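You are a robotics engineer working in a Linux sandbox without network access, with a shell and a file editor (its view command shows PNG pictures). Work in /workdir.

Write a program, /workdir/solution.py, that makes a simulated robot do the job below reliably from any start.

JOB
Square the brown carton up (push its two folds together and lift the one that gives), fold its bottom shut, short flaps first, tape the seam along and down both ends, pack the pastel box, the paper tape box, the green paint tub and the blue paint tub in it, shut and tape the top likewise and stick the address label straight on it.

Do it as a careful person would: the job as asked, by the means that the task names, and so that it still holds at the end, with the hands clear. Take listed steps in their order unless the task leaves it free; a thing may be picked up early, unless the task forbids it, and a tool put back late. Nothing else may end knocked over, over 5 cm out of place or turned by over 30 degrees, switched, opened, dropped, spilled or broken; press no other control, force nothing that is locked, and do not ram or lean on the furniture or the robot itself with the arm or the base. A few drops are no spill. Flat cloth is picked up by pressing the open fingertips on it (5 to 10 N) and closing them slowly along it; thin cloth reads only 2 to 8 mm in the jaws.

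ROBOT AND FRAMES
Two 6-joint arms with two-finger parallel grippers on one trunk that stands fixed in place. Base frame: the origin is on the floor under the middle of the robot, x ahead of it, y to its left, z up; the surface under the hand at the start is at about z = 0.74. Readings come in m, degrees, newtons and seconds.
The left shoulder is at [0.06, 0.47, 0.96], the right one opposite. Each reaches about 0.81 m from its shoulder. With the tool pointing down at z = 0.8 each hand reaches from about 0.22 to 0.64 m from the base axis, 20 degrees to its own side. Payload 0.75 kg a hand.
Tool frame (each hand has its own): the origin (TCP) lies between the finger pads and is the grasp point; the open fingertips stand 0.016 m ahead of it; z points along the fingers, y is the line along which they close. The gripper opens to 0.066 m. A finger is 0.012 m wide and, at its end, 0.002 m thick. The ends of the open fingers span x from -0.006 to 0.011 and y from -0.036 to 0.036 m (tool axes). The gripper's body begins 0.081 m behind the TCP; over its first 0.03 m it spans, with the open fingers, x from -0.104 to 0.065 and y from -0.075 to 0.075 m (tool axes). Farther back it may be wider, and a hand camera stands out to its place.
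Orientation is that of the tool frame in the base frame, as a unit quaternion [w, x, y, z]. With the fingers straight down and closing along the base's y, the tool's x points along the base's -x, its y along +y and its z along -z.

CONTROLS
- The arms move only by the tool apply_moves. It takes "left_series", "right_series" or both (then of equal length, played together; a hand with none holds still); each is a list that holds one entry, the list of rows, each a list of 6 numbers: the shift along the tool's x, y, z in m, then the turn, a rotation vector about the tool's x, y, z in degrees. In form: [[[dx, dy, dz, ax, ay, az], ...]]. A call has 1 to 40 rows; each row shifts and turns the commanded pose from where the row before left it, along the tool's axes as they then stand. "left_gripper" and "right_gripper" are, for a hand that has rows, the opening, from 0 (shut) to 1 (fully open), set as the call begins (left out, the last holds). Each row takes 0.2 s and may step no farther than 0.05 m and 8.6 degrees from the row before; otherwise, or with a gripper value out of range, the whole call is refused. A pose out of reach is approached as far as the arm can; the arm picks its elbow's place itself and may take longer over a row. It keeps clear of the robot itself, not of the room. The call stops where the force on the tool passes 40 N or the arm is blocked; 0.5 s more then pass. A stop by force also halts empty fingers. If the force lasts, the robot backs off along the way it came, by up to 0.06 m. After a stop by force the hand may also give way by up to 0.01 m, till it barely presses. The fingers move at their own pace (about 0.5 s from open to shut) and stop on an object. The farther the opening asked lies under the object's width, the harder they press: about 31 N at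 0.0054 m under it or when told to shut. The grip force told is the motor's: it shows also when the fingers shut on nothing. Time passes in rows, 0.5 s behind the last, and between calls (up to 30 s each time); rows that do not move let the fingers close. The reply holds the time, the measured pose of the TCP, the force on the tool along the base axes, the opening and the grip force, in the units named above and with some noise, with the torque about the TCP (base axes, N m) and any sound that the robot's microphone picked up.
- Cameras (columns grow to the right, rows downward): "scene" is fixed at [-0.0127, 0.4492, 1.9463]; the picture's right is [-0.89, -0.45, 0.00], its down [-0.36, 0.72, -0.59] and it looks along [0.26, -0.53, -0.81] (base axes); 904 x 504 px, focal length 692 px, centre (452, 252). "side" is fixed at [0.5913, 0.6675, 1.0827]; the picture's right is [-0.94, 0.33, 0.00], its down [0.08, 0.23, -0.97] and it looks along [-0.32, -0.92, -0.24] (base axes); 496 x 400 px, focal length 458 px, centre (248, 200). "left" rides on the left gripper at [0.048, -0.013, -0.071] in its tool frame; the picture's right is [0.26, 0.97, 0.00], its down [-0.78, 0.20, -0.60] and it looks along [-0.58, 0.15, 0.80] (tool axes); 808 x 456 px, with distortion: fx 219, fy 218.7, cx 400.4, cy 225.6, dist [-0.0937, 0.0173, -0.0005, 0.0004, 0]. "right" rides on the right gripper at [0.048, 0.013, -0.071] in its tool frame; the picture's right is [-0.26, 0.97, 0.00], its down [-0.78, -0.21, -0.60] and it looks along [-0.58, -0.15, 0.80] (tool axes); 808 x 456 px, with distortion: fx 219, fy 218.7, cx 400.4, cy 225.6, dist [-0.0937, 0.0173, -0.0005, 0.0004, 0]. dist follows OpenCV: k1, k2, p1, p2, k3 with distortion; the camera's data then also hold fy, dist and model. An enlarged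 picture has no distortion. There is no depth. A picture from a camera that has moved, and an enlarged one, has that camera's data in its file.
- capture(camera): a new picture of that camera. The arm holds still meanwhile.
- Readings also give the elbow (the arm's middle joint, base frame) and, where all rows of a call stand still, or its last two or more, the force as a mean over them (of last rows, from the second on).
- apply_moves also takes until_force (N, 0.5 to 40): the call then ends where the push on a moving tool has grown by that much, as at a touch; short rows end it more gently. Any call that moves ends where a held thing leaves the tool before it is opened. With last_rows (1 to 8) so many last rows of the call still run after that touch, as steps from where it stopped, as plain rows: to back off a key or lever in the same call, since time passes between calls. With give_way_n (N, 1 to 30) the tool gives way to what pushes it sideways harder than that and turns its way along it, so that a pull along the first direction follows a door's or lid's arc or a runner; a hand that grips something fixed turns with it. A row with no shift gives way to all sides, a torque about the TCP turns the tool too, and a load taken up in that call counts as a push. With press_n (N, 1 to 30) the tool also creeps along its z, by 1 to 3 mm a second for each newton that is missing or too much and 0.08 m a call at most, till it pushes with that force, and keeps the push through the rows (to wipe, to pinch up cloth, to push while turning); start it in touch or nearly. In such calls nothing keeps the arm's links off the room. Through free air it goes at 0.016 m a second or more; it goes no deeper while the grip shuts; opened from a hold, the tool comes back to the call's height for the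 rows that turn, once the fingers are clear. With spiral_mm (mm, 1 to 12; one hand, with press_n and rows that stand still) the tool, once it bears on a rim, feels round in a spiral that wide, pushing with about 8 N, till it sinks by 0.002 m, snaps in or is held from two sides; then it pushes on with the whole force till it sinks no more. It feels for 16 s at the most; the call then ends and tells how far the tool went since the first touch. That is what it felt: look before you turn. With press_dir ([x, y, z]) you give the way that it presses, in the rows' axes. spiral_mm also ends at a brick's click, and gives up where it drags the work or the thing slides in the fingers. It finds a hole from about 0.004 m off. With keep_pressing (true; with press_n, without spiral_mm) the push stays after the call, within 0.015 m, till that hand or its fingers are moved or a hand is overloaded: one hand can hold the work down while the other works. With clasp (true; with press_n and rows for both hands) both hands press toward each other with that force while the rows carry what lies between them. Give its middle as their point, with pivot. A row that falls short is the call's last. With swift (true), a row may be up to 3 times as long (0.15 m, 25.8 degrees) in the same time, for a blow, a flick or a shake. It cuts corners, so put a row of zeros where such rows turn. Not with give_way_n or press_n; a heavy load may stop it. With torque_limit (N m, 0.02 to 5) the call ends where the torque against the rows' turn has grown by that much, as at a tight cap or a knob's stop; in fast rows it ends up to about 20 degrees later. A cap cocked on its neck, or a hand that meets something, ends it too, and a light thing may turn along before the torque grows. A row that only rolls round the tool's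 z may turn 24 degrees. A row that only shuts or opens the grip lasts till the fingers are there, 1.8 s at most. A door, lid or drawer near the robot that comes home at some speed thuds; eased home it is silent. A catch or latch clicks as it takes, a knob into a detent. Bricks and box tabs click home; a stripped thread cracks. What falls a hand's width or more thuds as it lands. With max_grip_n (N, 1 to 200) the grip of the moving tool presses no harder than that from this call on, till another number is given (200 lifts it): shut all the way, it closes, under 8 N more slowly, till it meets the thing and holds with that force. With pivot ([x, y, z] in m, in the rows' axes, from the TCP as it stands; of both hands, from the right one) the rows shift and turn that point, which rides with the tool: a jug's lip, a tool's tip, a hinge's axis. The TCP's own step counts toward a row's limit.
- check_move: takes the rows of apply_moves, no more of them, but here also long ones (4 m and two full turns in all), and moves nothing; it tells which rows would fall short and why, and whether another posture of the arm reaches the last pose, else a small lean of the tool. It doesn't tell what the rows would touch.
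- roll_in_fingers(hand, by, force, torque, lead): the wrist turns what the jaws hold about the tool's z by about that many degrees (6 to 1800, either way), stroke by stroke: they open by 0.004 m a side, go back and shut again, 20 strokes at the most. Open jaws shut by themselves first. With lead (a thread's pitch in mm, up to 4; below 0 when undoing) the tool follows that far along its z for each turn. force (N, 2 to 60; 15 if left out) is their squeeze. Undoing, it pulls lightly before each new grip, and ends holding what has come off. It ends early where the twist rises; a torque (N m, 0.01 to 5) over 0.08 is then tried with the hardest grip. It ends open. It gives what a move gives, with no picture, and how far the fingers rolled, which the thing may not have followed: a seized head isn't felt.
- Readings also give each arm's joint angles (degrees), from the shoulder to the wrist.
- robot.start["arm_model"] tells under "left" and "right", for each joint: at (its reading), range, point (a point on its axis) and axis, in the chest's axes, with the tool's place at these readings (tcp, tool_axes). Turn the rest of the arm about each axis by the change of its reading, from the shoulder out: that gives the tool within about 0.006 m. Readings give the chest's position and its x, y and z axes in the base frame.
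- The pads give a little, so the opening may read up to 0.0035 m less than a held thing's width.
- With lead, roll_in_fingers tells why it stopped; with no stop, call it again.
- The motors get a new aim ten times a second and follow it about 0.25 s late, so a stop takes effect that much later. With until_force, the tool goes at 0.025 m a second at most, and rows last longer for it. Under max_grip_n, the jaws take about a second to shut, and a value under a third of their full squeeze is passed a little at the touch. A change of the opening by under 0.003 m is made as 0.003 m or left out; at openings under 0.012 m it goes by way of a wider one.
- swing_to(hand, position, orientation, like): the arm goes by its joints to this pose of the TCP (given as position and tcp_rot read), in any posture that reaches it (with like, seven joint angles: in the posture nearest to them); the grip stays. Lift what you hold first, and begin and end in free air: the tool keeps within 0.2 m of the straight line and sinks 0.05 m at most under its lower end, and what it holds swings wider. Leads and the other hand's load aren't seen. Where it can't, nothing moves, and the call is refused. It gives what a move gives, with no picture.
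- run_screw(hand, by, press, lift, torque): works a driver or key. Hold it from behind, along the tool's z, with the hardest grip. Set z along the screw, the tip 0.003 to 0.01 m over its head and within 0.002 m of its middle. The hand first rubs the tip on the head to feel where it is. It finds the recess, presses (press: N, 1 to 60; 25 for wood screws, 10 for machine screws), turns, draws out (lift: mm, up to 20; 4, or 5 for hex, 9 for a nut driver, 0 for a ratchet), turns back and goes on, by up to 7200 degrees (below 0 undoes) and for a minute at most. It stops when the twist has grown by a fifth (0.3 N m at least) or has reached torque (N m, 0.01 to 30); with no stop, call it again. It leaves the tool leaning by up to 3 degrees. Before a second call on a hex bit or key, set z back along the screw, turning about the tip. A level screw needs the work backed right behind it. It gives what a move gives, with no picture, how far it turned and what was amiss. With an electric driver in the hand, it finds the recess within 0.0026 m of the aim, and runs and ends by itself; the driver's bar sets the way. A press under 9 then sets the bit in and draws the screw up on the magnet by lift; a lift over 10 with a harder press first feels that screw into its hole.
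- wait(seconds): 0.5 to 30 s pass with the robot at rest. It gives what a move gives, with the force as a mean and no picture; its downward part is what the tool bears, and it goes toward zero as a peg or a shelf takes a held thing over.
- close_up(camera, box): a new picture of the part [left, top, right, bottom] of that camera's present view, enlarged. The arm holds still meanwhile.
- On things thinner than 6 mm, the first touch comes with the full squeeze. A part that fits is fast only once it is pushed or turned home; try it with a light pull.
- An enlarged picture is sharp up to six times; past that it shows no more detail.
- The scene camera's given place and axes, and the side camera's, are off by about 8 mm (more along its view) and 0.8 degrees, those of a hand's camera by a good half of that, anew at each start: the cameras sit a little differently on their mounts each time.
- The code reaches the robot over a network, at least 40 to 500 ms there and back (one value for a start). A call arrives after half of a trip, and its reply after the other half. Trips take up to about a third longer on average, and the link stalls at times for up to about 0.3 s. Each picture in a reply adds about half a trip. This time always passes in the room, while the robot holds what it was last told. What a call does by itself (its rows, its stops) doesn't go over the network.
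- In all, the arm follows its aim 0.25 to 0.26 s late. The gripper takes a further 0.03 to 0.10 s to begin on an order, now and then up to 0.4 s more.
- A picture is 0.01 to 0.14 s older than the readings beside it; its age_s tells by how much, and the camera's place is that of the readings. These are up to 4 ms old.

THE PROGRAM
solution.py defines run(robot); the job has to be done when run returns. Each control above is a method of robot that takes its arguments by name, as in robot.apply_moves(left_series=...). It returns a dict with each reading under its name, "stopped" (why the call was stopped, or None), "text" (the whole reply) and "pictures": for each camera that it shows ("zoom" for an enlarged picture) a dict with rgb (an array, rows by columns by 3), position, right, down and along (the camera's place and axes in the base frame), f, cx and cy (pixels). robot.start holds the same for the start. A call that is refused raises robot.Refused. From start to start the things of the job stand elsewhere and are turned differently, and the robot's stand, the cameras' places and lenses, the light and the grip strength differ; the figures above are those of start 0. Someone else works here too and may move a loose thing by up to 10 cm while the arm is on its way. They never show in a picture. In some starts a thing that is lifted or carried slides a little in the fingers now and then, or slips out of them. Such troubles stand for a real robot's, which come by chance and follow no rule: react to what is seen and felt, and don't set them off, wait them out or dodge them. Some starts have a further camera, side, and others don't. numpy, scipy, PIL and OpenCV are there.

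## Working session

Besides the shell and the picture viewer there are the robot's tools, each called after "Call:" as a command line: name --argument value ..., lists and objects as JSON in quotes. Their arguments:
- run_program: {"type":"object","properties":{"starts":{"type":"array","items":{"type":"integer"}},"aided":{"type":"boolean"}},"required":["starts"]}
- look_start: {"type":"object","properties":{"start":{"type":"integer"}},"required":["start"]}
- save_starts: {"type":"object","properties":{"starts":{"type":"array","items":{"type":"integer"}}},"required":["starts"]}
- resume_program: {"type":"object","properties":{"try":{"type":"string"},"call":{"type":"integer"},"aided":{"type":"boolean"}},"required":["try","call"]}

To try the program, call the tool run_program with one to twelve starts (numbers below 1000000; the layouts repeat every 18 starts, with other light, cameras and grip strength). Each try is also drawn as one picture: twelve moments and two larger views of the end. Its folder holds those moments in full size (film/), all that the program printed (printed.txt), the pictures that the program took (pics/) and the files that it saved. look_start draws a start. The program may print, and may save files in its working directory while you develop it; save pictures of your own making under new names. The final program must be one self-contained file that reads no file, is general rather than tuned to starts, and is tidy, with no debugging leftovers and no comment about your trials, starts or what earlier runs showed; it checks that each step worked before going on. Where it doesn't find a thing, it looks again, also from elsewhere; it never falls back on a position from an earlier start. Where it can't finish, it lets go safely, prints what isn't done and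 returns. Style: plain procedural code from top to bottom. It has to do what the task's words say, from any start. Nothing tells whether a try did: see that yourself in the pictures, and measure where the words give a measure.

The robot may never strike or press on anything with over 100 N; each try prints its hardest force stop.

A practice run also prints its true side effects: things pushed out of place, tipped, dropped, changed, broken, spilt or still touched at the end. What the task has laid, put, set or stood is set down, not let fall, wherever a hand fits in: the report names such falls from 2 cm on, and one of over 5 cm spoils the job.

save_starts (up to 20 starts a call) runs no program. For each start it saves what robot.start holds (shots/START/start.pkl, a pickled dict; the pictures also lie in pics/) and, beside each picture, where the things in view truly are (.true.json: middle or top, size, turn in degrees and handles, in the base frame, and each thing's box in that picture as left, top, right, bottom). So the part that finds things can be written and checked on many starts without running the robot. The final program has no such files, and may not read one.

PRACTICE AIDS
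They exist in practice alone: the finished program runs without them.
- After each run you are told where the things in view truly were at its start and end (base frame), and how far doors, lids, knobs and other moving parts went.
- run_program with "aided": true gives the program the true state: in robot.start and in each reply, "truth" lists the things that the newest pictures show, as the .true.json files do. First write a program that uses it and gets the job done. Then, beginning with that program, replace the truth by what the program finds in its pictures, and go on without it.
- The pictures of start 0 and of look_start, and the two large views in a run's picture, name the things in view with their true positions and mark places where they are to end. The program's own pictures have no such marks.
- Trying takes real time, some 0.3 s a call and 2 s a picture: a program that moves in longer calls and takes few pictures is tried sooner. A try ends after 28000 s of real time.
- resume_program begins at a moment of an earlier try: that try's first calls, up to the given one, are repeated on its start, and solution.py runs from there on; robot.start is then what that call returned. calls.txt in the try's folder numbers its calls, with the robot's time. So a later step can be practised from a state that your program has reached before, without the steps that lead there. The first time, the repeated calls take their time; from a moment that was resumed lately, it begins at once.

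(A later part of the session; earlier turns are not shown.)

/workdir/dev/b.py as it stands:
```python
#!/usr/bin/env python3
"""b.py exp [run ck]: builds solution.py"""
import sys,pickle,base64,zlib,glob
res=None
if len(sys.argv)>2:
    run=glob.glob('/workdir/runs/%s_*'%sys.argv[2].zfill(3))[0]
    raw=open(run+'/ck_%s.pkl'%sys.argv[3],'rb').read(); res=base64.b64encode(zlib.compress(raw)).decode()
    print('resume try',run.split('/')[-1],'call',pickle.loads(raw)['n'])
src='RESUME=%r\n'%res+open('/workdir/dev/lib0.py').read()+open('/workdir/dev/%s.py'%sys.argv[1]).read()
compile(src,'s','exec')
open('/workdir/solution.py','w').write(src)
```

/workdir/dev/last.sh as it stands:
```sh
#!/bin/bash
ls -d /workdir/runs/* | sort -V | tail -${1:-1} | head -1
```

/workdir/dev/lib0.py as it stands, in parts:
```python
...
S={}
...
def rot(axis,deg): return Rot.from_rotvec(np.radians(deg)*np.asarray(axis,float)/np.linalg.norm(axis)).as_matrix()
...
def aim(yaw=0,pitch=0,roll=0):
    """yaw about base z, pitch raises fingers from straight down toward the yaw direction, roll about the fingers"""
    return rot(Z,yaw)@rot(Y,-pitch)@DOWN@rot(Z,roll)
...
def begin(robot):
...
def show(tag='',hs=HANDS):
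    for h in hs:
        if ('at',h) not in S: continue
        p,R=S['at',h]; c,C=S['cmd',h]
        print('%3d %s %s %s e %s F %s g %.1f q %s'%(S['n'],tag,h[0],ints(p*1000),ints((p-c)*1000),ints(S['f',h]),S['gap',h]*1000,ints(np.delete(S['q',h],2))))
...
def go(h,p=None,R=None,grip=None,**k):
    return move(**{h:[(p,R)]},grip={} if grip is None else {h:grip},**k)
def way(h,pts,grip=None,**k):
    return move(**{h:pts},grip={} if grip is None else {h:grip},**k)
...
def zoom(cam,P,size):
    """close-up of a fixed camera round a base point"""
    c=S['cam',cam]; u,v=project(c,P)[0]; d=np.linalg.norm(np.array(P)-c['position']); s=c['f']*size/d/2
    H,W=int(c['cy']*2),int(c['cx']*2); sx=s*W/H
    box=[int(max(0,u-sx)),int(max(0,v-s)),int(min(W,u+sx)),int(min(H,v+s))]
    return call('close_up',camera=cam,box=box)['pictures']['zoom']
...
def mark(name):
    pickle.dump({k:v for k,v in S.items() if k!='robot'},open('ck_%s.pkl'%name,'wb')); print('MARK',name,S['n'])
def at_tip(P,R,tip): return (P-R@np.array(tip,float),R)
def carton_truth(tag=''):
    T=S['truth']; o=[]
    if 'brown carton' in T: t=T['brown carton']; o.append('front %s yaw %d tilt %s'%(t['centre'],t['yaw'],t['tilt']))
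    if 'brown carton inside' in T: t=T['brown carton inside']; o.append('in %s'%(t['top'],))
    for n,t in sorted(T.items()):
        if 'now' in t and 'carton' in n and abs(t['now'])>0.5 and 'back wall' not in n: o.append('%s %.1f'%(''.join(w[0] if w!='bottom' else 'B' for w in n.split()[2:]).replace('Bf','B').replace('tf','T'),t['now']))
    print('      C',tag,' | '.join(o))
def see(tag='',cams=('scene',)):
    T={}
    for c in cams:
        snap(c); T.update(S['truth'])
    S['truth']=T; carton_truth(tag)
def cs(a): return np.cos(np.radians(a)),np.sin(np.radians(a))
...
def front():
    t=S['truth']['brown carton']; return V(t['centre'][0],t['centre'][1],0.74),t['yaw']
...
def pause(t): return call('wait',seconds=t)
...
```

```bash
cd /workdir; cat $(dev/last.sh)/log.txt | grep -v ' stop r' | cut -c1-250
```

```text
 47 fine 2,0,0 r 342,-356,807 e 4,18,10 F 5,2,4 g 0.0 q 22,11,130,0,38,18
 48  r 340,-342,810 e 2,-1,4 F -6,-22,4 g 0.0 q 25,11,130,-1,39,21
      C R 28 front [0.322, -0.112, 0.742] yaw -86 tilt 0 | in [0.278, -0.115, 0.814] | lw 29.2 | rw 29.2
 49  r 339,-316,844 e 3,1,7 F -1,-16,4 g 0.0 q 29,7,126,-1,46,26
      C R 45 front [0.322, -0.112, 0.742] yaw -86 tilt 0 | in [0.278, -0.115, 0.814] | lw 47.4 | rw 47.4
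 50  r 339,-285,868 e 4,4,10 F -4,-13,8 g 0.0 q 34,6,122,-1,50,30
      C R 60 front [0.323, -0.112, 0.743] yaw -86 tilt 1 | in [0.278, -0.116, 0.815] | lw 63.8 | rw 63.8
MARK a 50
   >>  ['right_still pressing with: 8']
 51 arc 76 r 335,-250,865 e 0,0,0 F -6,-8,3 g 0.0 q 40,10,117,-3,53,38
      C  front [0.323, -0.113, 0.743] yaw -86 tilt 1 | in [0.278, -0.117, 0.815] | lw 83.2 | rw 83.2
]
right_still pressing with: 8
right_wrist_torque: [-0.09, 0.21, 0.0]
right_finger_gap: 0.0
right_gripper_force: 25.9
right_joint angles: [40.3, 10.2, 0.0, 116.7, -3.4, 53.0, 37.7]
right_elbow: [0.1451, -0.3981, 1.245]
right joints allow a turn about the tool's z of: [130.0, -210.0]
chest position: [-0.0, 0.0002, 0.9599]
chest axes: [[1.0, 0.0, 0.0001], [0.0, 1.0, -0.0001], [-0.0001, 0.0001, 1.0]]
   >>  ['right_still pressing with: 8']
 52  l 286,59,769 e -2,3,-10 F 5,-8,-10 g 0.0 q 52,32,118,102,22,-64
      C no fence front [0.315, -0.053, 0.753] yaw -86 tilt 5 | in [0.273, -0.063, 0.826] | lw 58.2 | rw 58.2
      C  front [0.305, -0.033, 0.742] yaw -84 tilt 0 | in [0.261, -0.038, 0.813] | rw 31.8
   >>  ['right_still pressing with: 8']
 54 arc 100 r 330,-201,815 e 0,0,0 F -8,-11,2 g 0.0 q 50,27,103,-12,62,52
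      C  front [0.301, -0.012, 0.742] yaw -83 tilt 0 | in [0.257, -0.017, 0.814] | fT 1.0 | rw 21.2
   >>  ['right_still pressing with: 6']
 55 arc 120 r 328,-166,773 e 0,0,0 F -8,-13,4 g 0.0 q 56,40,90,-16,70,60
      C  front [0.3, 0.01, 0.754] yaw -83 tilt 7 | in [0.257, -0.005, 0.826] | fT 0.7 | rw 8.2
MARK b 56
      C held front [0.299, 0.011, 0.745] yaw -82 tilt 2 | in [0.255, 0.002, 0.817] | rw 2.0
 57 held l 248,301,945 e -2,1,-5 F 4,-4,-3 g 0.0 q 42,-28,141,-1,48,3
 57 held r 329,-165,765 e 1,1,-8 F -2,2,11 g 0.0 q 56,41,90,-17,69,61
   >>  ['right_still pressing with: 5']
 58 arc 95 r 336,-222,766 e 0,0,0 F 8,13,8 g 0.0 q 47,30,110,-12,48,51
      C  front [0.308, -0.041, 0.745] yaw -82 tilt 2 | in [0.264, -0.05, 0.817] | rw 2.0
   >>  ['right_still pressing with: 4']
 59 arc 80 r 339,-256,765 e 0,0,0 F 7,12,11 g 0.0 q 40,25,118,-6,39,41
      C  front [0.312, -0.073, 0.745] yaw -83 tilt 2 | in [0.269, -0.081, 0.817] | rw 2.0
      C free front [0.317, -0.078, 0.742] yaw -85 tilt 0 | in [0.273, -0.082, 0.813] | rw 5.6
      C 20s front [0.317, -0.078, 0.742] yaw -85 tilt 0 | in [0.273, -0.082, 0.813] | rw 5.6
MARK c 63
```

```bash
cd /workdir
cat > dev/e15.py <<'EOF'
def run(robot):
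    begin(robot); T=(0.002,0,0.015)
    c,yaw=front(); u=rot(Z,yaw)@X; v=np.cross(Z,u)
    def at(th,dz=0,du=0):
        co,si=cs(th); R=aim(yaw+180,max(0,th-80)*0.0,90)
        K=c+(0.102+0.135*co+du)*u+(0.006+0.135*si+dz)*Z
        return at_tip(K,R,(0.002,-0.009*np.sign(R[:,1]@u),-0.002))
    go('right',*at(74,-0.008),step=0.005,hold=1); carton_truth('74')
    p,R=S['cmd','left']; tip=p+R@np.array(T)
    way('left',[at_tip(tip+h*Z+k*u,aim(yaw,pi,-75),T) for h,pi,k in ((0.015,48,0),(0.03,56,0.003),(0.048,65,0.005))],step=0.004,turn=3,hold=1); carton_truth('left up'); zoom('scene',c+0.07*Z,0.35)
    mark('a')
    for t in (85,95,105,115,125):
        go('right',*at(t,-0.008-(t-74)*0.0002),step=0.005,hold=1); carton_truth('over %d'%t)
    zoom('scene',c+0.07*Z,0.35)
    mark('b')
    pause(30); carton_truth('held'); show('held')
    for t in (115,105,95,85,75,65):
        go('right',*at(t,-0.016),step=0.005,hold=1); carton_truth('back %d'%t)
    go('right',*at(65,-0.016,0.05)); see('free'); pause(20); see('20s')
    mark('c')
EOF
python3 dev/b.py e15 30 a
```

```text
resume try 030_start7 call 50
```

Call:
resume_program --try "030_start7" --call 50 --aided true

```text
start 7: the program ran to its end; ended at 168 s after 20 calls; force stops 1, the hardest at 40 N; side effects: kit carton right is still touched; kit paint blue is still touched; kit pastels is still touched; picture: runs/031_start7/film.png
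truly, at the start (base frame, m): brown carton middle [0.351, -0.136, 0.742], turned -66.0 degrees; pastel box middle [0.305, 0.077, 0.75], turned -4.0 degrees; brown carton inside top [0.311, -0.154, 0.813], turned -66.0 degrees; paper tape box middle [0.4, 0.196, 0.755], turned -26.0 degrees; green paint tub middle [0.51, -0.047, 0.76], turned -75.0 degrees; blue paint tub middle [0.429, 0.042, 0.76], turned 22.0 degrees; address label middle [0.535, 0.093, 0.815], turned -66.0 degrees; brown carton back wall middle [0.407, -0.264, 0.751], turned to 178.0 degrees (shut 90.0, open 0.0); brown carton back top flap middle [0.486, -0.23, 0.751], turned to 0.0 degrees (shut 90.0, open 0.0); brown carton back bottom flap middle [0.328, -0.299, 0.751], turned to 0.0 degrees (shut 90.0, open 0.0); brown carton front top flap middle [0.431, -0.102, 0.742], turned to 0.0 degrees (shut 90.0, open 0.0); brown carton left wall middle [0.339, -0.108, 0.748], turned to 2.0 degrees (shut 90.0, open 0.0); brown carton front bottom flap middle [0.272, -0.17, 0.742], turned to 0.0 degrees (shut 90.0, open 0.0); brown carton left top flap middle [0.415, -0.076, 0.748], turned to 0.0 degrees (shut 90.0, open 0.0); blue tape gun middle [0.437, -0.494, 0.769], turned 4.0 degrees; brown carton left bottom flap middle [0.264, -0.141, 0.748], turned to 0.0 degrees (shut 90.0, open 0.0)
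truly, at the end (base frame, m): brown carton middle [0.337, -0.294, 0.742], turned -86.0 degrees; pastel box middle [0.066, 0.208, 0.843], turned -91.0 degrees; brown carton inside top [0.292, -0.298, 0.813], turned -86.0 degrees; paper tape box middle [0.4, 0.196, 0.755], turned -26.0 degrees; green paint tub middle [0.51, -0.047, 0.76], turned -75.0 degrees; blue paint tub middle [0.068, 0.115, 0.853], turned -19.0 degrees; address label middle [0.535, 0.093, 0.815], turned -66.0 degrees; brown carton right wall middle [0.341, -0.353, 0.8], turned to 127.8 degrees (shut 90.0, open 0.0); brown carton right top flap middle [0.423, -0.346, 0.8], turned to 0.0 degrees (shut 90.0, open 0.0); brown carton right bottom flap middle [0.259, -0.359, 0.8], turned to 0.0 degrees (shut 90.0, open 0.0); brown carton back wall middle [0.33, -0.209, 0.856], turned to 52.2 degrees (shut 90.0, open 0.0); brown carton front top flap middle [0.423, -0.288, 0.742], turned to 1.0 degrees (shut 90.0, open 0.0); brown carton front bottom flap middle [0.25, -0.301, 0.742], turned to 0.4 degrees (shut 90.0, open 0.0); brown carton back top flap middle [0.416, -0.202, 0.856], turned to 0.0 degrees (shut 90.0, open 0.0); brown carton back bottom flap middle [0.244, -0.215, 0.856], turned to 0.0 degrees (shut 90.0, open 0.0); brown carton left wall middle [0.325, -0.15, 0.798], turned to 127.8 degrees (shut 90.0, open 0.0)
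truly, parts that move: brown carton back wall turns from 90 (shut) to 0 (open) degrees: 178 at the start, 45 to 178 on the way, 52.2 at the end; brown carton back top flap turns from 90 (shut) to 0 (open) degrees: 0 at the start, 0 to 0 on the way, 0 at the end; brown carton back bottom flap turns from 90 (shut) to 0 (open) degrees: 0 at the start, 0 to 0 on the way, 0 at the end; brown carton front top flap turns from 90 (shut) to 0 (open) degrees: 0 at the start, 0 to 1.1 on the way, 1 at the end; brown carton left wall turns from 90 (shut) to 0 (open) degrees: 2 at the start, 2 to 135 on the way, 127.8 at the end; brown carton front bottom flap turns from 90 (shut) to 0 (open) degrees: 0 at the start, 0 to 0.4 on the way, 0.4 at the end; brown carton left top flap turns from 90 (shut) to 0 (open) degrees: 0 at the start, 0 to 0 on the way, -0 at the end; brown carton left bottom flap turns from 90 (shut) to 0 (open) degrees: 0 at the start, 0 to 0 on the way, -0 at the end
```

```bash
cd /workdir; cat $(dev/last.sh)/log.txt | grep -v ' stop r' | cut -c1-150
```

```text
 51  r 337,-249,881 e 1,10,15 F -10,-10,5 g 0.0 q 39,8,117,0,53,34
      C 74 front [0.323, -0.113, 0.743] yaw -86 tilt 1 | in [0.279, -0.117, 0.815] | lw 79.8 | rw 79.8
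 52  l 292,-6,791 e 0,-1,-1 F 4,-5,-1 g 0.0 q 53,41,114,134,44,-85
      C left up front [0.326, -0.115, 0.768] yaw -87 tilt 15 | in [0.282, -0.136, 0.837] | lw 94.7 | rw 94.7
MARK a 53
 54  r 335,-223,881 e 1,11,13 F -7,-10,0 g 0.0 q 42,10,113,0,55,38
      C over 85 front [0.326, -0.114, 0.768] yaw -87 tilt 16 | in [0.282, -0.135, 0.838] | lw 105.1 | rw 105.1
 55  r 331,-200,878 e -1,11,12 F -7,-11,1 g 0.0 q 45,13,110,0,55,40
      C over 95 front [0.325, -0.114, 0.769] yaw -88 tilt 16 | in [0.281, -0.135, 0.838] | lw 115.1 | rw 115.1
 56  r 329,-177,871 e -2,11,11 F -7,-12,-1 g 0.0 q 48,16,107,-1,56,43
      C over 105 front [0.324, -0.114, 0.769] yaw -88 tilt 16 | in [0.28, -0.135, 0.838] | lw 124.9 | rw 124.9
 57  r 330,-159,864 e 1,6,14 F -10,-18,5 g 0.0 q 50,19,104,-1,56,45
      C over 115 front [0.326, -0.114, 0.772] yaw -88 tilt 17 | in [0.282, -0.137, 0.84] | fT 1.1 | lw 135.0 | rw 135.0
   >> stopped in row 6 (right hand): the force on the tool passed its limit at 40 N (the reading []
      C over 125 front [0.334, -0.109, 0.771] yaw -88 tilt 17 | in [0.29, -0.131, 0.84] | fT 1.1 | lw 135.0 | rw 135.0
MARK b 59
      C held front [0.333, -0.108, 0.77] yaw -87 tilt 17 | in [0.29, -0.131, 0.839] | fT 1.1 | lw 133.6 | rw 133.6
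 60 held l 301,2,790 e -2,-1,-1 F 0,2,-1 g 0.0 q 52,41,114,136,44,-86
 60 held r 338,-154,864 e 0,-2,1 F 2,1,2 g 0.0 q 50,20,101,-2,57,47
 61  r 334,-159,861 e 5,6,11 F 12,13,11 g 0.0 q 49,19,104,0,55,44
      C back 115 front [0.329, -0.117, 0.768] yaw -87 tilt 15 | in [0.285, -0.138, 0.837] | fT 1.1 | lw 135.0 | rw 135.0
 62  r 329,-181,861 e -1,7,3 F 8,14,4 g 0.0 q 47,17,108,0,55,42
      C back 105 front [0.323, -0.135, 0.75] yaw -85 tilt 5 | in [0.279, -0.144, 0.822] | lw 123.9 | rw 123.9
 63  r 332,-204,865 e 0,7,3 F 8,12,7 g 0.0 q 44,14,111,1,54,39
      C back 95 front [0.325, -0.149, 0.742] yaw -85 tilt 0 | in [0.28, -0.153, 0.813] | lw 114.8 | rw 114.8
 64  r 334,-227,867 e 1,8,5 F 8,13,9 g 0.0 q 41,12,114,1,53,37
      C back 85 front [0.327, -0.165, 0.742] yaw -86 tilt 0 | in [0.283, -0.169, 0.813] | lw 111.7 | rw 111.7
 65  r 335,-248,868 e 0,10,9 F 8,14,15 g 0.0 q 38,9,117,1,52,34
      C back 75 front [0.329, -0.185, 0.742] yaw -87 tilt 0 | in [0.285, -0.188, 0.814] | lw 111.2 | rw 111.2
 66  r 339,-274,859 e 2,6,8 F 6,8,9 g 0.0 q 35,8,121,1,49,30
      C back 65 front [0.334, -0.231, 0.742] yaw -86 tilt 0 | in [0.289, -0.234, 0.813] | lw 121.8 | rw 121.8
 67  r 342,-325,852 e 2,5,2 F 10,7,4 g 0.0 q 27,6,126,1,48,21
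      C free front [0.338, -0.293, 0.742] yaw -86 tilt 0 | in [0.293, -0.296, 0.814] | fT 1.0 | lw 127.9 | rw 127.9
      C 20s front [0.337, -0.294, 0.742] yaw -86 tilt 0 | in [0.292, -0.298, 0.813] | fT 1.0 | lw 127.8 | rw 127.8
MARK c 70
```

```bash
cd /workdir; ls; ls dev; cat dev/lib0.py
```

```text
dev
pics
runs
shots
solution.py
start0
b.py
cal.py
calfit.py
camerr.py
e1.py
e10.py
e11.py
e12.py
e13.py
e14.py
e15.py
e2.py
e3.py
e4.py
e5.py
e6.py
e7.py
e8.py
e9.py
kin.py
last.sh
lay.py
lib0.py
m.py
tools.py
import numpy as np, cv2, json, pickle
from scipy.spatial.transform import Rotation as Rot
HANDS=('left','right')
X,Y,Z=np.eye(3)
S={}
def V(*a): return np.array(a,float)
def rot(axis,deg): return Rot.from_rotvec(np.radians(deg)*np.asarray(axis,float)/np.linalg.norm(axis)).as_matrix()
DOWN=np.array([[-1.,0,0],[0,1,0],[0,0,-1]])
def aim(yaw=0,pitch=0,roll=0):
    """yaw about base z, pitch raises fingers from straight down toward the yaw direction, roll about the fingers"""
    return rot(Z,yaw)@rot(Y,-pitch)@DOWN@rot(Z,roll)
LOG=[]
def print(*a):
    with open('log.txt','a') as f: f.write(' '.join(str(x) for x in a)+'\n')
def note(r):
    S['n']=S.get('n',0)+1
    for h in HANDS:
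        if h+'_position' in r:
            w,x,y,z=r[h+'_tcp_rot']
            S['at',h]=(np.array(r[h+'_position']),Rot.from_quat([x,y,z,w]).as_matrix())
            S['f',h]=np.array(r.get(h+'_mean force',r[h+'_wrist_force']))
            S['gap',h]=r[h+'_finger_gap']; S['q',h]=r[h+'_joint angles']
    S['t']=r.get('time_s',S.get('t',0))
    if r.get('truth'): S['truth']={t['name']:t for t in r['truth']}
    return r
def begin(robot):
    S['robot']=robot
    if RESUME:
        import base64,zlib
        S.update(pickle.loads(zlib.decompress(base64.b64decode(RESUME)))); return
    note(robot.start); S['n']=0
    for c in ('scene','side'):
        if c in robot.start['pictures']: S['cam',c]={k:v for k,v in robot.start['pictures'][c].items() if k!='rgb'}
    for h in HANDS:
        if ('at',h) in S: S['cmd',h]=S['at',h]
def call(name,**k):
    return note(getattr(S['robot'],name)(**k))
def ints(v): return ','.join('%d'%round(x) for x in v)
def show(tag='',hs=HANDS):
    for h in hs:
        if ('at',h) not in S: continue
        p,R=S['at',h]; c,C=S['cmd',h]
        print('%3d %s %s %s e %s F %s g %.1f q %s'%(S['n'],tag,h[0],ints(p*1000),ints((p-c)*1000),ints(S['f',h]),S['gap',h]*1000,ints(np.delete(S['q',h],2))))
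def move(left=None,right=None,step=0.04,turn=8.0,grip={},hold=0,quiet=False,**opt):
    """left/right: lists of (p,R) waypoints of equal length (R None keeps)"""
    ways={h:(w if isinstance(w,list) else [w]) for h,w in (('left',left),('right',right)) if w is not None}
    cur={h:S['cmd',h] for h in ways}
    poses={h:[cur[h]] for h in ways}
    for i in range(max(len(w) for w in ways.values())):
        nxt={}
        n=1
        for h,w in ways.items():
            p,R=w[min(i,len(w)-1)]
            p=cur[h][0] if p is None else np.array(p,float); R=cur[h][1] if R is None else R
            v=Rot.from_matrix(cur[h][1].T@R).as_rotvec()
            nxt[h]=(p,R,v)
            n=max(n,int(np.ceil(np.linalg.norm(p-cur[h][0])/step-1e-6)),int(np.ceil(np.degrees(np.linalg.norm(v))/turn-1e-6)))
        for h in ways:
            p,R,v=nxt[h]
            for k in range(1,n+1):
                poses[h].append((cur[h][0]+(p-cur[h][0])*k/n,cur[h][1]@Rot.from_rotvec(v*k/n).as_matrix()))
            cur[h]=(p,R)
    for h in ways: poses[h]+=[poses[h][-1]]*hold
    N=len(next(iter(poses.values())))-1
    for a in range(0,N,40):
        b=min(a+40,N); args=dict(opt)
        for h in ways:
            rows=[]
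            for (p0,R0),(p1,R1) in zip(poses[h][a:b],poses[h][a+1:b+1]):
                rows.append([float(x) for x in np.r_[R0.T@(p1-p0),np.degrees(Rot.from_matrix(R0.T@R1).as_rotvec())]])
            args[h+'_series']=[rows]
            if h in grip: args[h+'_gripper']=float(np.clip(grip[h]/0.066,0,1))
        r=call('apply_moves',**args)
        for h in ways: S['cmd',h]=poses[h][b]
        extra=[l for l in r['text'].split('\n') if not any(s in l for s in ('time_s','_position','_tcp_rot','_wrist_','_gap','_gripper_force','_joint angles','_elbow','chest','joints allow','mean force','stops so far','stopped in row'))]
        if extra or r['stopped']: print('   >>',(r['stopped'] or '')[:90],[e[:200] for e in extra])
        short='out of reach' in r['text']
        if short: r['stopped']='short'
        if r['stopped'] or 'press_n' in opt or 'give_way_n' in opt:
            if not quiet: show('stop',ways)
            if 'now the measured one' in r['text'] and len(ways)<2 and not short:
                o=[h for h in HANDS if h not in ways][0]
                if o+'_position' not in r: call('wait',seconds=0.5)
                S['cmd',o]=S['at',o]
            for h in ways: S['cmd',h]=S['at',h]
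            if r['stopped']: return r
    if not quiet: show('',ways)
    return r
def go(h,p=None,R=None,grip=None,**k):
    return move(**{h:[(p,R)]},grip={} if grip is None else {h:grip},**k)
def way(h,pts,grip=None,**k):
    return move(**{h:pts},grip={} if grip is None else {h:grip},**k)
def snap(cam):
    return call('capture',camera=cam)['pictures'][cam]
def project(pic,P):
    d=np.atleast_2d(P)-pic['position']
    x=d@pic['right'];y=d@pic['down'];z=d@pic['along']
    x=x/z;y=y/z
    if 'dist' in pic:
        k1,k2,p1,p2,k3=pic['dist'];r2=x*x+y*y;s=1+k1*r2+k2*r2*r2+k3*r2**3
        x,y=x*s+2*p1*x*y+p2*(r2+2*x*x),y*s+p1*(r2+2*y*y)+2*p2*x*y
    return np.c_[pic['f']*x+pic['cx'],pic.get('fy',pic['f'])*y+pic['cy']]
def zoom(cam,P,size):
    """close-up of a fixed camera round a base point"""
    c=S['cam',cam]; u,v=project(c,P)[0]; d=np.linalg.norm(np.array(P)-c['position']); s=c['f']*size/d/2
    H,W=int(c['cy']*2),int(c['cx']*2); sx=s*W/H
    box=[int(max(0,u-sx)),int(max(0,v-s)),int(min(W,u+sx)),int(min(H,v+s))]
    return call('close_up',camera=cam,box=box)['pictures']['zoom']
def truth(*keys):
    for n,t in S.get('truth',{}).items():
        if any(k in n for k in keys): print('      T',n,{k:v for k,v in t.items() if k not in('name','box','moves','shut_open','handles')})
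np.set_printoptions(suppress=True,linewidth=200)
def hzoom(h,P,size):
    c=snap(h); u,v=project(c,P)[0]; d=np.linalg.norm(np.array(P)-c['position']); s=c['f']*size/d/2
    H,W=456,808; sx=s*W/H
    box=[int(max(0,u-sx)),int(max(0,v-s)),int(min(W,u+sx)),int(min(H,v+s))]
    return call('close_up',camera=h,box=box)['pictures']['zoom']
def settle(h,p,R=None,n=2,tol=0.002):
    """close the loop on the reading"""
    for _ in range(n):
        a,A=S['at',h]; c,C=S['cmd',h]
        if np.linalg.norm(a-p)<tol: break
        go(h,c+(p-a),C if R is None else R@A.T@C,hold=1)
def gun_R(dyaw,beta):
    """gun axes for pulling toward yaw dyaw with the handle beta above level"""
    d=rot(Z,dyaw)@X; b=np.radians(beta)
    x=-d*np.cos(b)-Z*np.sin(b); y=-d*np.sin(b)+Z*np.cos(b)
    return np.c_[x,y,np.cross(x,y)]
LIM=np.array([[-175,175],[-104,70],[2,178],[-175,175],[-105,126],[-175,175]],float)
def shoulder(h): return V(0.06,0.47 if h=='left' else -0.47,0.96)
def fk(h,q):
    s=-1 if h=='left' else 1
    R=rot(Z,s*q[0]); p=shoulder(h); pts=[p]
    R=R@rot(Y,q[1]); p=p+R@V(0.06,0,0.3); pts.append(p)
    R=R@rot(Y,q[2]-90); p=p+R@V(0.3,0,0); pts.append(p)
    R=R@rot(X,s*q[3])@rot(Y,q[4])@rot(X,s*q[5]); p=p+R@V(0.2,0,0); pts.append(p)
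    return p,R@np.array([[0,0,1],[0,1,0],[-1,0,0.]]),pts
def ik(h,p,R,near=None):
    s=-1 if h=='left' else 1
    w=p-0.2*R[:,2]-shoulder(h)
    q0=np.degrees(np.arctan2(w[1],w[0])); r=np.hypot(w[0],w[1]); d=np.hypot(r,w[2]); a=np.hypot(.06,.3); b=0.3
    if d>a+b-1e-4: return None
    el=np.degrees(np.arctan2(w[2],r))+np.degrees(np.arccos((a*a+d*d-b*b)/(2*a*d)))
    q1=np.degrees(np.arctan2(.3,.06))-el
    inner=np.degrees(np.arccos((a*a+b*b-d*d)/(2*a*b)))
    q2=(180-inner)-el-q1+90
    M=(rot(Z,q0)@rot(Y,q1+q2-90)).T@R@np.array([[0,0,1],[0,1,0],[-1,0,0.]]).T
    import warnings
    with warnings.catch_warnings():
        warnings.simplefilter('ignore'); e=Rot.from_matrix(M).as_euler('XYX',degrees=True)
    wrap=lambda a:(a+180)%360-180
    c=[V(s*q0,q1,q2,s*e[0],e[1],s*e[2]),V(s*q0,q1,q2,wrap(s*e[0]+180),-e[1],wrap(s*e[2]+180))]
    ref=V(0,0,90,0,80,0) if near is None else near
    return min(c,key=lambda q:np.abs(q-ref)[3:].sum())
def okq(q): return q is not None and (q>=LIM[:,0]).all() and (q<=LIM[:,1]).all()

def joints(h):
    return ik(h,*S['cmd',h],near=np.delete(S['q',h],2))
def arc(h,p,R,near=None):
    q0=joints(h); q1=ik(h,p,R,q0 if near is None else near)
    if not okq(q1): print('BAD IK',h,p,q1)
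    n=int(np.ceil(np.abs(q1-q0).max()/4))+1
    return [fk(h,q0+(q1-q0)*k/n)[:2] for k in range(1,n+1)]
def swing(h,p,R,near=None,**k):
    return way(h,arc(h,p,R,near),**k)
def gun_truth():
    t=S['truth'].get('blue tape gun')
    if t: print('      gun',t['centre'],'yaw',t['yaw'],'tilt',t['tilt'],t['foot_top_z'])
def look_R(h,eye,target):
    """tool pose whose camera stands at eye and looks at target, fingers below the line of sight"""
    d=target-eye; yaw=np.degrees(np.arctan2(d[1],d[0])); el=np.degrees(np.arctan2(np.hypot(d[0],d[1]),-d[2]))
    R=aim(yaw,el-10)
    return eye-R@V(.048,-.013 if h=='left' else .013,-.071),R
def pzoom(h,P,size):
    p,R=S['at',h]; s=1 if h=='right' else -1
    c=dict(position=p+R@V(.048,.013*s,-.071),right=R@V(-.26*s,.97,0),down=R@V(-.78,-.21*s,-.6),along=R@V(-.58,-.15*s,.8),f=219.,cx=400.4,cy=225.6,dist=[-0.0937,0.0173,0,0,0])
    u,v=project(c,P)[0]; d=np.linalg.norm(np.array(P)-c['position']); s=c['f']*size/d/2; sx=s*808/456
    return call('close_up',camera=h,box=[int(max(0,u-sx)),int(max(0,v-s)),int(min(808,u+sx)),int(min(456,v+s))])['pictures']['zoom']

def mark(name):
    pickle.dump({k:v for k,v in S.items() if k!='robot'},open('ck_%s.pkl'%name,'wb')); print('MARK',name,S['n'])
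def at_tip(P,R,tip): return (P-R@np.array(tip,float),R)
def carton_truth(tag=''):
    T=S['truth']; o=[]
    if 'brown carton' in T: t=T['brown carton']; o.append('front %s yaw %d tilt %s'%(t['centre'],t['yaw'],t['tilt']))
    if 'brown carton inside' in T: t=T['brown carton inside']; o.append('in %s'%(t['top'],))
    for n,t in sorted(T.items()):
        if 'now' in t and 'carton' in n and abs(t['now'])>0.5 and 'back wall' not in n: o.append('%s %.1f'%(''.join(w[0] if w!='bottom' else 'B' for w in n.split()[2:]).replace('Bf','B').replace('tf','T'),t['now']))
    print('      C',tag,' | '.join(o))
def see(tag='',cams=('scene',)):
    T={}
    for c in cams:
        snap(c); T.update(S['truth'])
    S['truth']=T; carton_truth(tag)
def cs(a): return np.cos(np.radians(a)),np.sin(np.radians(a))
def azim(h,P): return np.degrees(np.arctan2(P[1]-shoulder(h)[1],P[0]-0.06))
def front():
    t=S['truth']['brown carton']; return V(t['centre'][0],t['centre'][1],0.74),t['yaw']
def now(n): return S['truth'].get('brown carton '+n,{}).get('now')
def up(h,dz,**k): return go(h,S['cmd',h][0]+dz*Z,quiet=True,**k)

def jump(h,p,R,near=None):
    q=ik(h,p,R,joints(h) if near is None else near); x,y,z,w=Rot.from_matrix(R).as_quat()
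    t0=S.get('t',0)
    r=call('swing_to',hand=h,position=[float(a) for a in p],orientation=[float(w),float(x),float(y),float(z)],like=[float(a) for a in np.insert(q,2,0)])
    S['cmd',h]=(np.array(p,float),R)
    if r['stopped']: print('   >> jump',r['stopped'])
    return r
def touch(h,d,far=0.03,force=5,step=0.002,**k):
    p=S['cmd',h][0]
    r=go(h,p+far*np.asarray(d,float),step=step,until_force=force,quiet=True,**k)
    show('touch '+str(r['stopped'])[:14],[h]); return r

def fine(h,p,R,n=3,tol=0.002,**k):
    """go there, then close the loop on the reading (position and turn)"""
    go(h,p,R,quiet=True,hold=1,**k)
    for _ in range(n):
        a,A=S['at',h]; c,C=S['cmd',h]
        if np.linalg.norm(a-p)<tol: break
        go(h,c+(p-a),R@A.T@C,hold=1,quiet=True)
    show('fine %s'%ints((S['at',h][0]-p)*1000),[h])
def lw():
    for n in ('left wall','right wall'):
        if now(n) is not None: return now(n)
    return 180-now('back wall')
def pause(t): return call('wait',seconds=t)
def press(h,pts,force,d=-Z,**k):
    """rows under a constant push along base direction d"""
    return way(h,pts,press_n=force,press_dir=[float(a) for a in S['cmd',h][1].T@d],quiet=True,**k)
```

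```bash
cd /workdir; cat dev/b.py; echo ------; cat dev/e15.py; echo ------; cat dev/e14.py; echo -----; cat dev/e7.py; echo ----; cat dev/e6.py
```

```text
#!/usr/bin/env python3
"""b.py exp [run ck]: builds solution.py"""
import sys,pickle,base64,zlib,glob
res=None
if len(sys.argv)>2:
    run=glob.glob('/workdir/runs/%s_*'%sys.argv[2].zfill(3))[0]
    raw=open(run+'/ck_%s.pkl'%sys.argv[3],'rb').read(); res=base64.b64encode(zlib.compress(raw)).decode()
    print('resume try',run.split('/')[-1],'call',pickle.loads(raw)['n'])
src='RESUME=%r\n'%res+open('/workdir/dev/lib0.py').read()+open('/workdir/dev/%s.py'%sys.argv[1]).read()
compile(src,'s','exec')
open('/workdir/solution.py','w').write(src)
------
def run(robot):
    begin(robot); T=(0.002,0,0.015)
    c,yaw=front(); u=rot(Z,yaw)@X; v=np.cross(Z,u)
    def at(th,dz=0,du=0):
        co,si=cs(th); R=aim(yaw+180,max(0,th-80)*0.0,90)
        K=c+(0.102+0.135*co+du)*u+(0.006+0.135*si+dz)*Z
        return at_tip(K,R,(0.002,-0.009*np.sign(R[:,1]@u),-0.002))
    go('right',*at(74,-0.008),step=0.005,hold=1); carton_truth('74')
    p,R=S['cmd','left']; tip=p+R@np.array(T)
    way('left',[at_tip(tip+h*Z+k*u,aim(yaw,pi,-75),T) for h,pi,k in ((0.015,48,0),(0.03,56,0.003),(0.048,65,0.005))],step=0.004,turn=3,hold=1); carton_truth('left up'); zoom('scene',c+0.07*Z,0.35)
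    mark('a')
    for t in (85,95,105,115,125):
        go('right',*at(t,-0.008-(t-74)*0.0002),step=0.005,hold=1); carton_truth('over %d'%t)
    zoom('scene',c+0.07*Z,0.35)
    mark('b')
    pause(30); carton_truth('held'); show('held')
    for t in (115,105,95,85,75,65):
        go('right',*at(t,-0.016),step=0.005,hold=1); carton_truth('back %d'%t)
    go('right',*at(65,-0.016,0.05)); see('free'); pause(20); see('20s')
    mark('c')
------
def run(robot):
    begin(robot)
    c,yaw=front(); u=rot(Z,yaw)@X; v=np.cross(Z,u); c=c-0.008*u
    def at(th,dz=0,du=0):
        co,si=cs(th); R=aim(yaw+180,-max(0,th-70)*0.5,90)
        K=c+(0.102+0.135*co+du)*u+(0.006+0.135*si+dz)*Z
        return at_tip(K,R,(0.002,-0.009*np.sign(R[:,1]@u),-0.002))
    def arcs(a,b,force,hold=0):
        o=S['cmd','right'][0]-at(a)[0]
        r=way('right',[(at(t)[0]+o,at(t)[1]) for t in np.linspace(a,b,max(2,int(abs(b-a)/2)))[1:]],press_n=force,keep_pressing=True,step=0.01,hold=hold,quiet=True)
        show('arc %d'%b,['right']); carton_truth(); return r
    way('right',[at(28,0.06,0.04),at(28,0,0.03)],quiet=True); fine('right',*at(28,0,0.015))
    for t in (28,45,60):
        go('right',*at(t,-0.003*t/60),step=0.006,hold=1); carton_truth('R %d'%t)
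    mark('a')
    r=arcs(63,76,8,4); print(r['text'][-400:])
    go('left',S['cmd','left'][0]-0.06*u+0.03*Z,step=0.004); carton_truth('no fence')
    jump('left',V(0.25,0.3,0.95),aim(-40,20)); carton_truth()
    arcs(76,100,8); arcs(100,120,6)
    zoom('side',c+0.07*Z,0.3)
    mark('b')
    pause(30); carton_truth('held'); show('held')
    arcs(120,95,5); arcs(95,80,4)
    up('right',0.1,step=0.005); see('free'); pause(20); see('20s')
    mark('c')
-----
def run(robot):
    begin(robot)
    c,yaw=front(); u=rot(Z,yaw)@X; v=np.cross(Z,u); c=c-0.015*v
    Lf=c-0.101*u; Rf=c+0.241*u; T=(0.002,0,0.015); P=Lf-0.004*u
    go('right',grip=0,max_grip_n=200,quiet=True); go('left',grip=0,max_grip_n=200,quiet=True)
    RL=aim(yaw,42,-65); RR=aim(yaw+180,12,90)
    jump('left',*at_tip(P-0.006*u+0.06*Z,RL,T)); go('left',*at_tip(P-0.006*u+0.01*Z,RL,T),step=0.01)
    r=touch('left',-Z); print(r['text'][-300:])
    jump('right',*at_tip(Rf+0.02*u+0.06*Z,RR,T)); go('right',*at_tip(Rf+0.02*u+0.01*Z,RR,T),step=0.01)
    touch('right',-Z)
    go('right',S['cmd','right'][0]+0.004*Z-0.02*u,step=0.005,hold=1)
    p=S['cmd','right'][0]
    way('right',[(p,None)]*10+[(p+0.03*Z,None)],step=0.005,press_n=22,press_dir=[float(a) for a in RR.T@-u]); carton_truth('opened')
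    c,yaw=front(); u=rot(Z,yaw)@X; c=c-0.015*v
    def right(th,**k):
        co,si=cs(th); go('right',*at_tip(c+(0.103+0.14*co)*u+(0.14*si-0.004)*Z,RR,T),step=0.008,hold=1,**k); carton_truth('R %g'%th)
    for th in (30,45,60,75): right(th)
    go('right',S['cmd','right'][0]+0.08*u,step=0.01,quiet=True); see('rest')
    mark('a')
    c,yaw=front(); u=rot(Z,yaw)@X; Lf=c-0.103*u
    RL=aim(yaw,68)
    way('left',[(S['cmd','left'][0]-0.02*u+0.08*Z,None)],quiet=True)
    jump('left',*at_tip(Lf-0.03*u+0.1*Z,RL,T))
    go('left',*at_tip(Lf-0.005*u+0.03*Z,RL,T),step=0.01,hold=1,grip=0.066)
    RR=aim(yaw+180,30,0)
    jump('right',*at_tip(c+0.21*u+0.11*Z,RR,T))
    for th in (90,100,108,116,124):
        co,si=cs(th)
        go('right',*at_tip(c+(0.104+0.115*co)*u+(0.115*si)*Z,RR,T),step=0.008,hold=1,grip=0.066); carton_truth('over %d'%th)
        go('right',*at_tip(c+0.18*u+0.11*Z,RR,T),step=0.01,quiet=True); carton_truth('rest')
        if now('left wall')>87: break
    call('wait',seconds=10); see('10s')
    mark('b')
----
def pick(h,P,R,Q,RQ):
    swing(h,P+0.14*Z,R,grip=0.066,quiet=True); go(h,P+0.03*Z,quiet=True); go(h,P-0.006*Z,step=0.01,hold=1)
    go(h,grip=0,hold=6,max_grip_n=12); up(h,0.2)
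    swing(h,Q+0.05*Z,RQ,quiet=True); go(h,Q-0.008*Z,step=0.01,hold=1); go(h,grip=0.066,hold=3,quiet=True); up(h,0.12)
def run(robot):
    begin(robot)
    pick('left',V(0.305,0.077,0.761),aim(-4),V(0.06,0.2,0.854),aim(-90))
    pick('left',V(0.429,0.042,0.768),aim(-49,15),V(0.06,0.11,0.861),aim(-90,15))
    swing('left',V(0.3,0.3,1.0),aim(-30,10),quiet=True)
    see('parked'); truth('pastel','blue paint')
    yaw=-66.4; u=rot(Z,yaw)@X; c=V(0.351,-0.136,0.74)
    R0=aim(yaw+90); P=c+0.09*u
    swing('right',P+0.1*Z,R0,grip=0.066,quiet=True); go('right',P+0.04*Z,quiet=True); go('right',P+0.012*Z,step=0.008,hold=1); carton_truth('pressed')
    go('right',V(0.32,-0.13-0.09,0.752),aim(0),step=0.008,turn=2,hold=2); carton_truth('dragged')
    up('right',0.1); see('free')
    mark('a')
    c,yaw=front(); u=rot(Z,yaw)@X; v=np.cross(Z,u); c=c-0.015*v
    Lf=c-0.101*u; Rf=c+0.241*u; T=(0.002,0,0.015); P=Lf-0.008*u
    RR=aim(yaw+180,5,90)
    swing('right',*at_tip(Rf+0.02*u+0.10*Z,RR,T),grip=0,quiet=True,max_grip_n=200)
    go('right',*at_tip(Rf+0.015*u+0.02*Z,RR,T),step=0.02,quiet=True)
    for lam,ro in ((40,-90),(40,-80),(40,-70),(40,-60),(34,-70),(34,-55)):
        RL=aim(yaw,lam,ro)
        swing('left',*at_tip(P+0.04*Z,RL,T),grip=0,quiet=True,max_grip_n=200)
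        go('left',*at_tip(P-0.008*Z,RL,T),step=0.008,hold=1)
        for rl,d in ((5,0.03),(12,0.03),(5,0.022),(5,0.014)):
            RR=aim(yaw+180,rl,90)
            def right(th,d,dz=0,**k):
                co,si=cs(th); Q=c+(0.092+0.14*co)*u+0.14*si*Z; e=Q-Lf; e/=np.linalg.norm(e)
                return at_tip(Q-d*e+dz*Z,RR,T)
            way('right',[right(0,-0.018,0.005),right(0,-0.018,-0.004),right(0,d,-0.004),right(10,d)],step=0.007,hold=1,quiet=True)
            t=S['truth']; print('lam',lam,ro,'rl',rl,d,'F',ints(S['f','right']),'lw',now('left wall'),'tilt',t['brown carton']['tilt'],'yaw',t['brown carton']['yaw'])
            way('right',[right(0,d/2),right(0,-0.018,0.005)],step=0.008,quiet=True)
        go('left',*at_tip(P+0.04*Z,RL,T),quiet=True)
```

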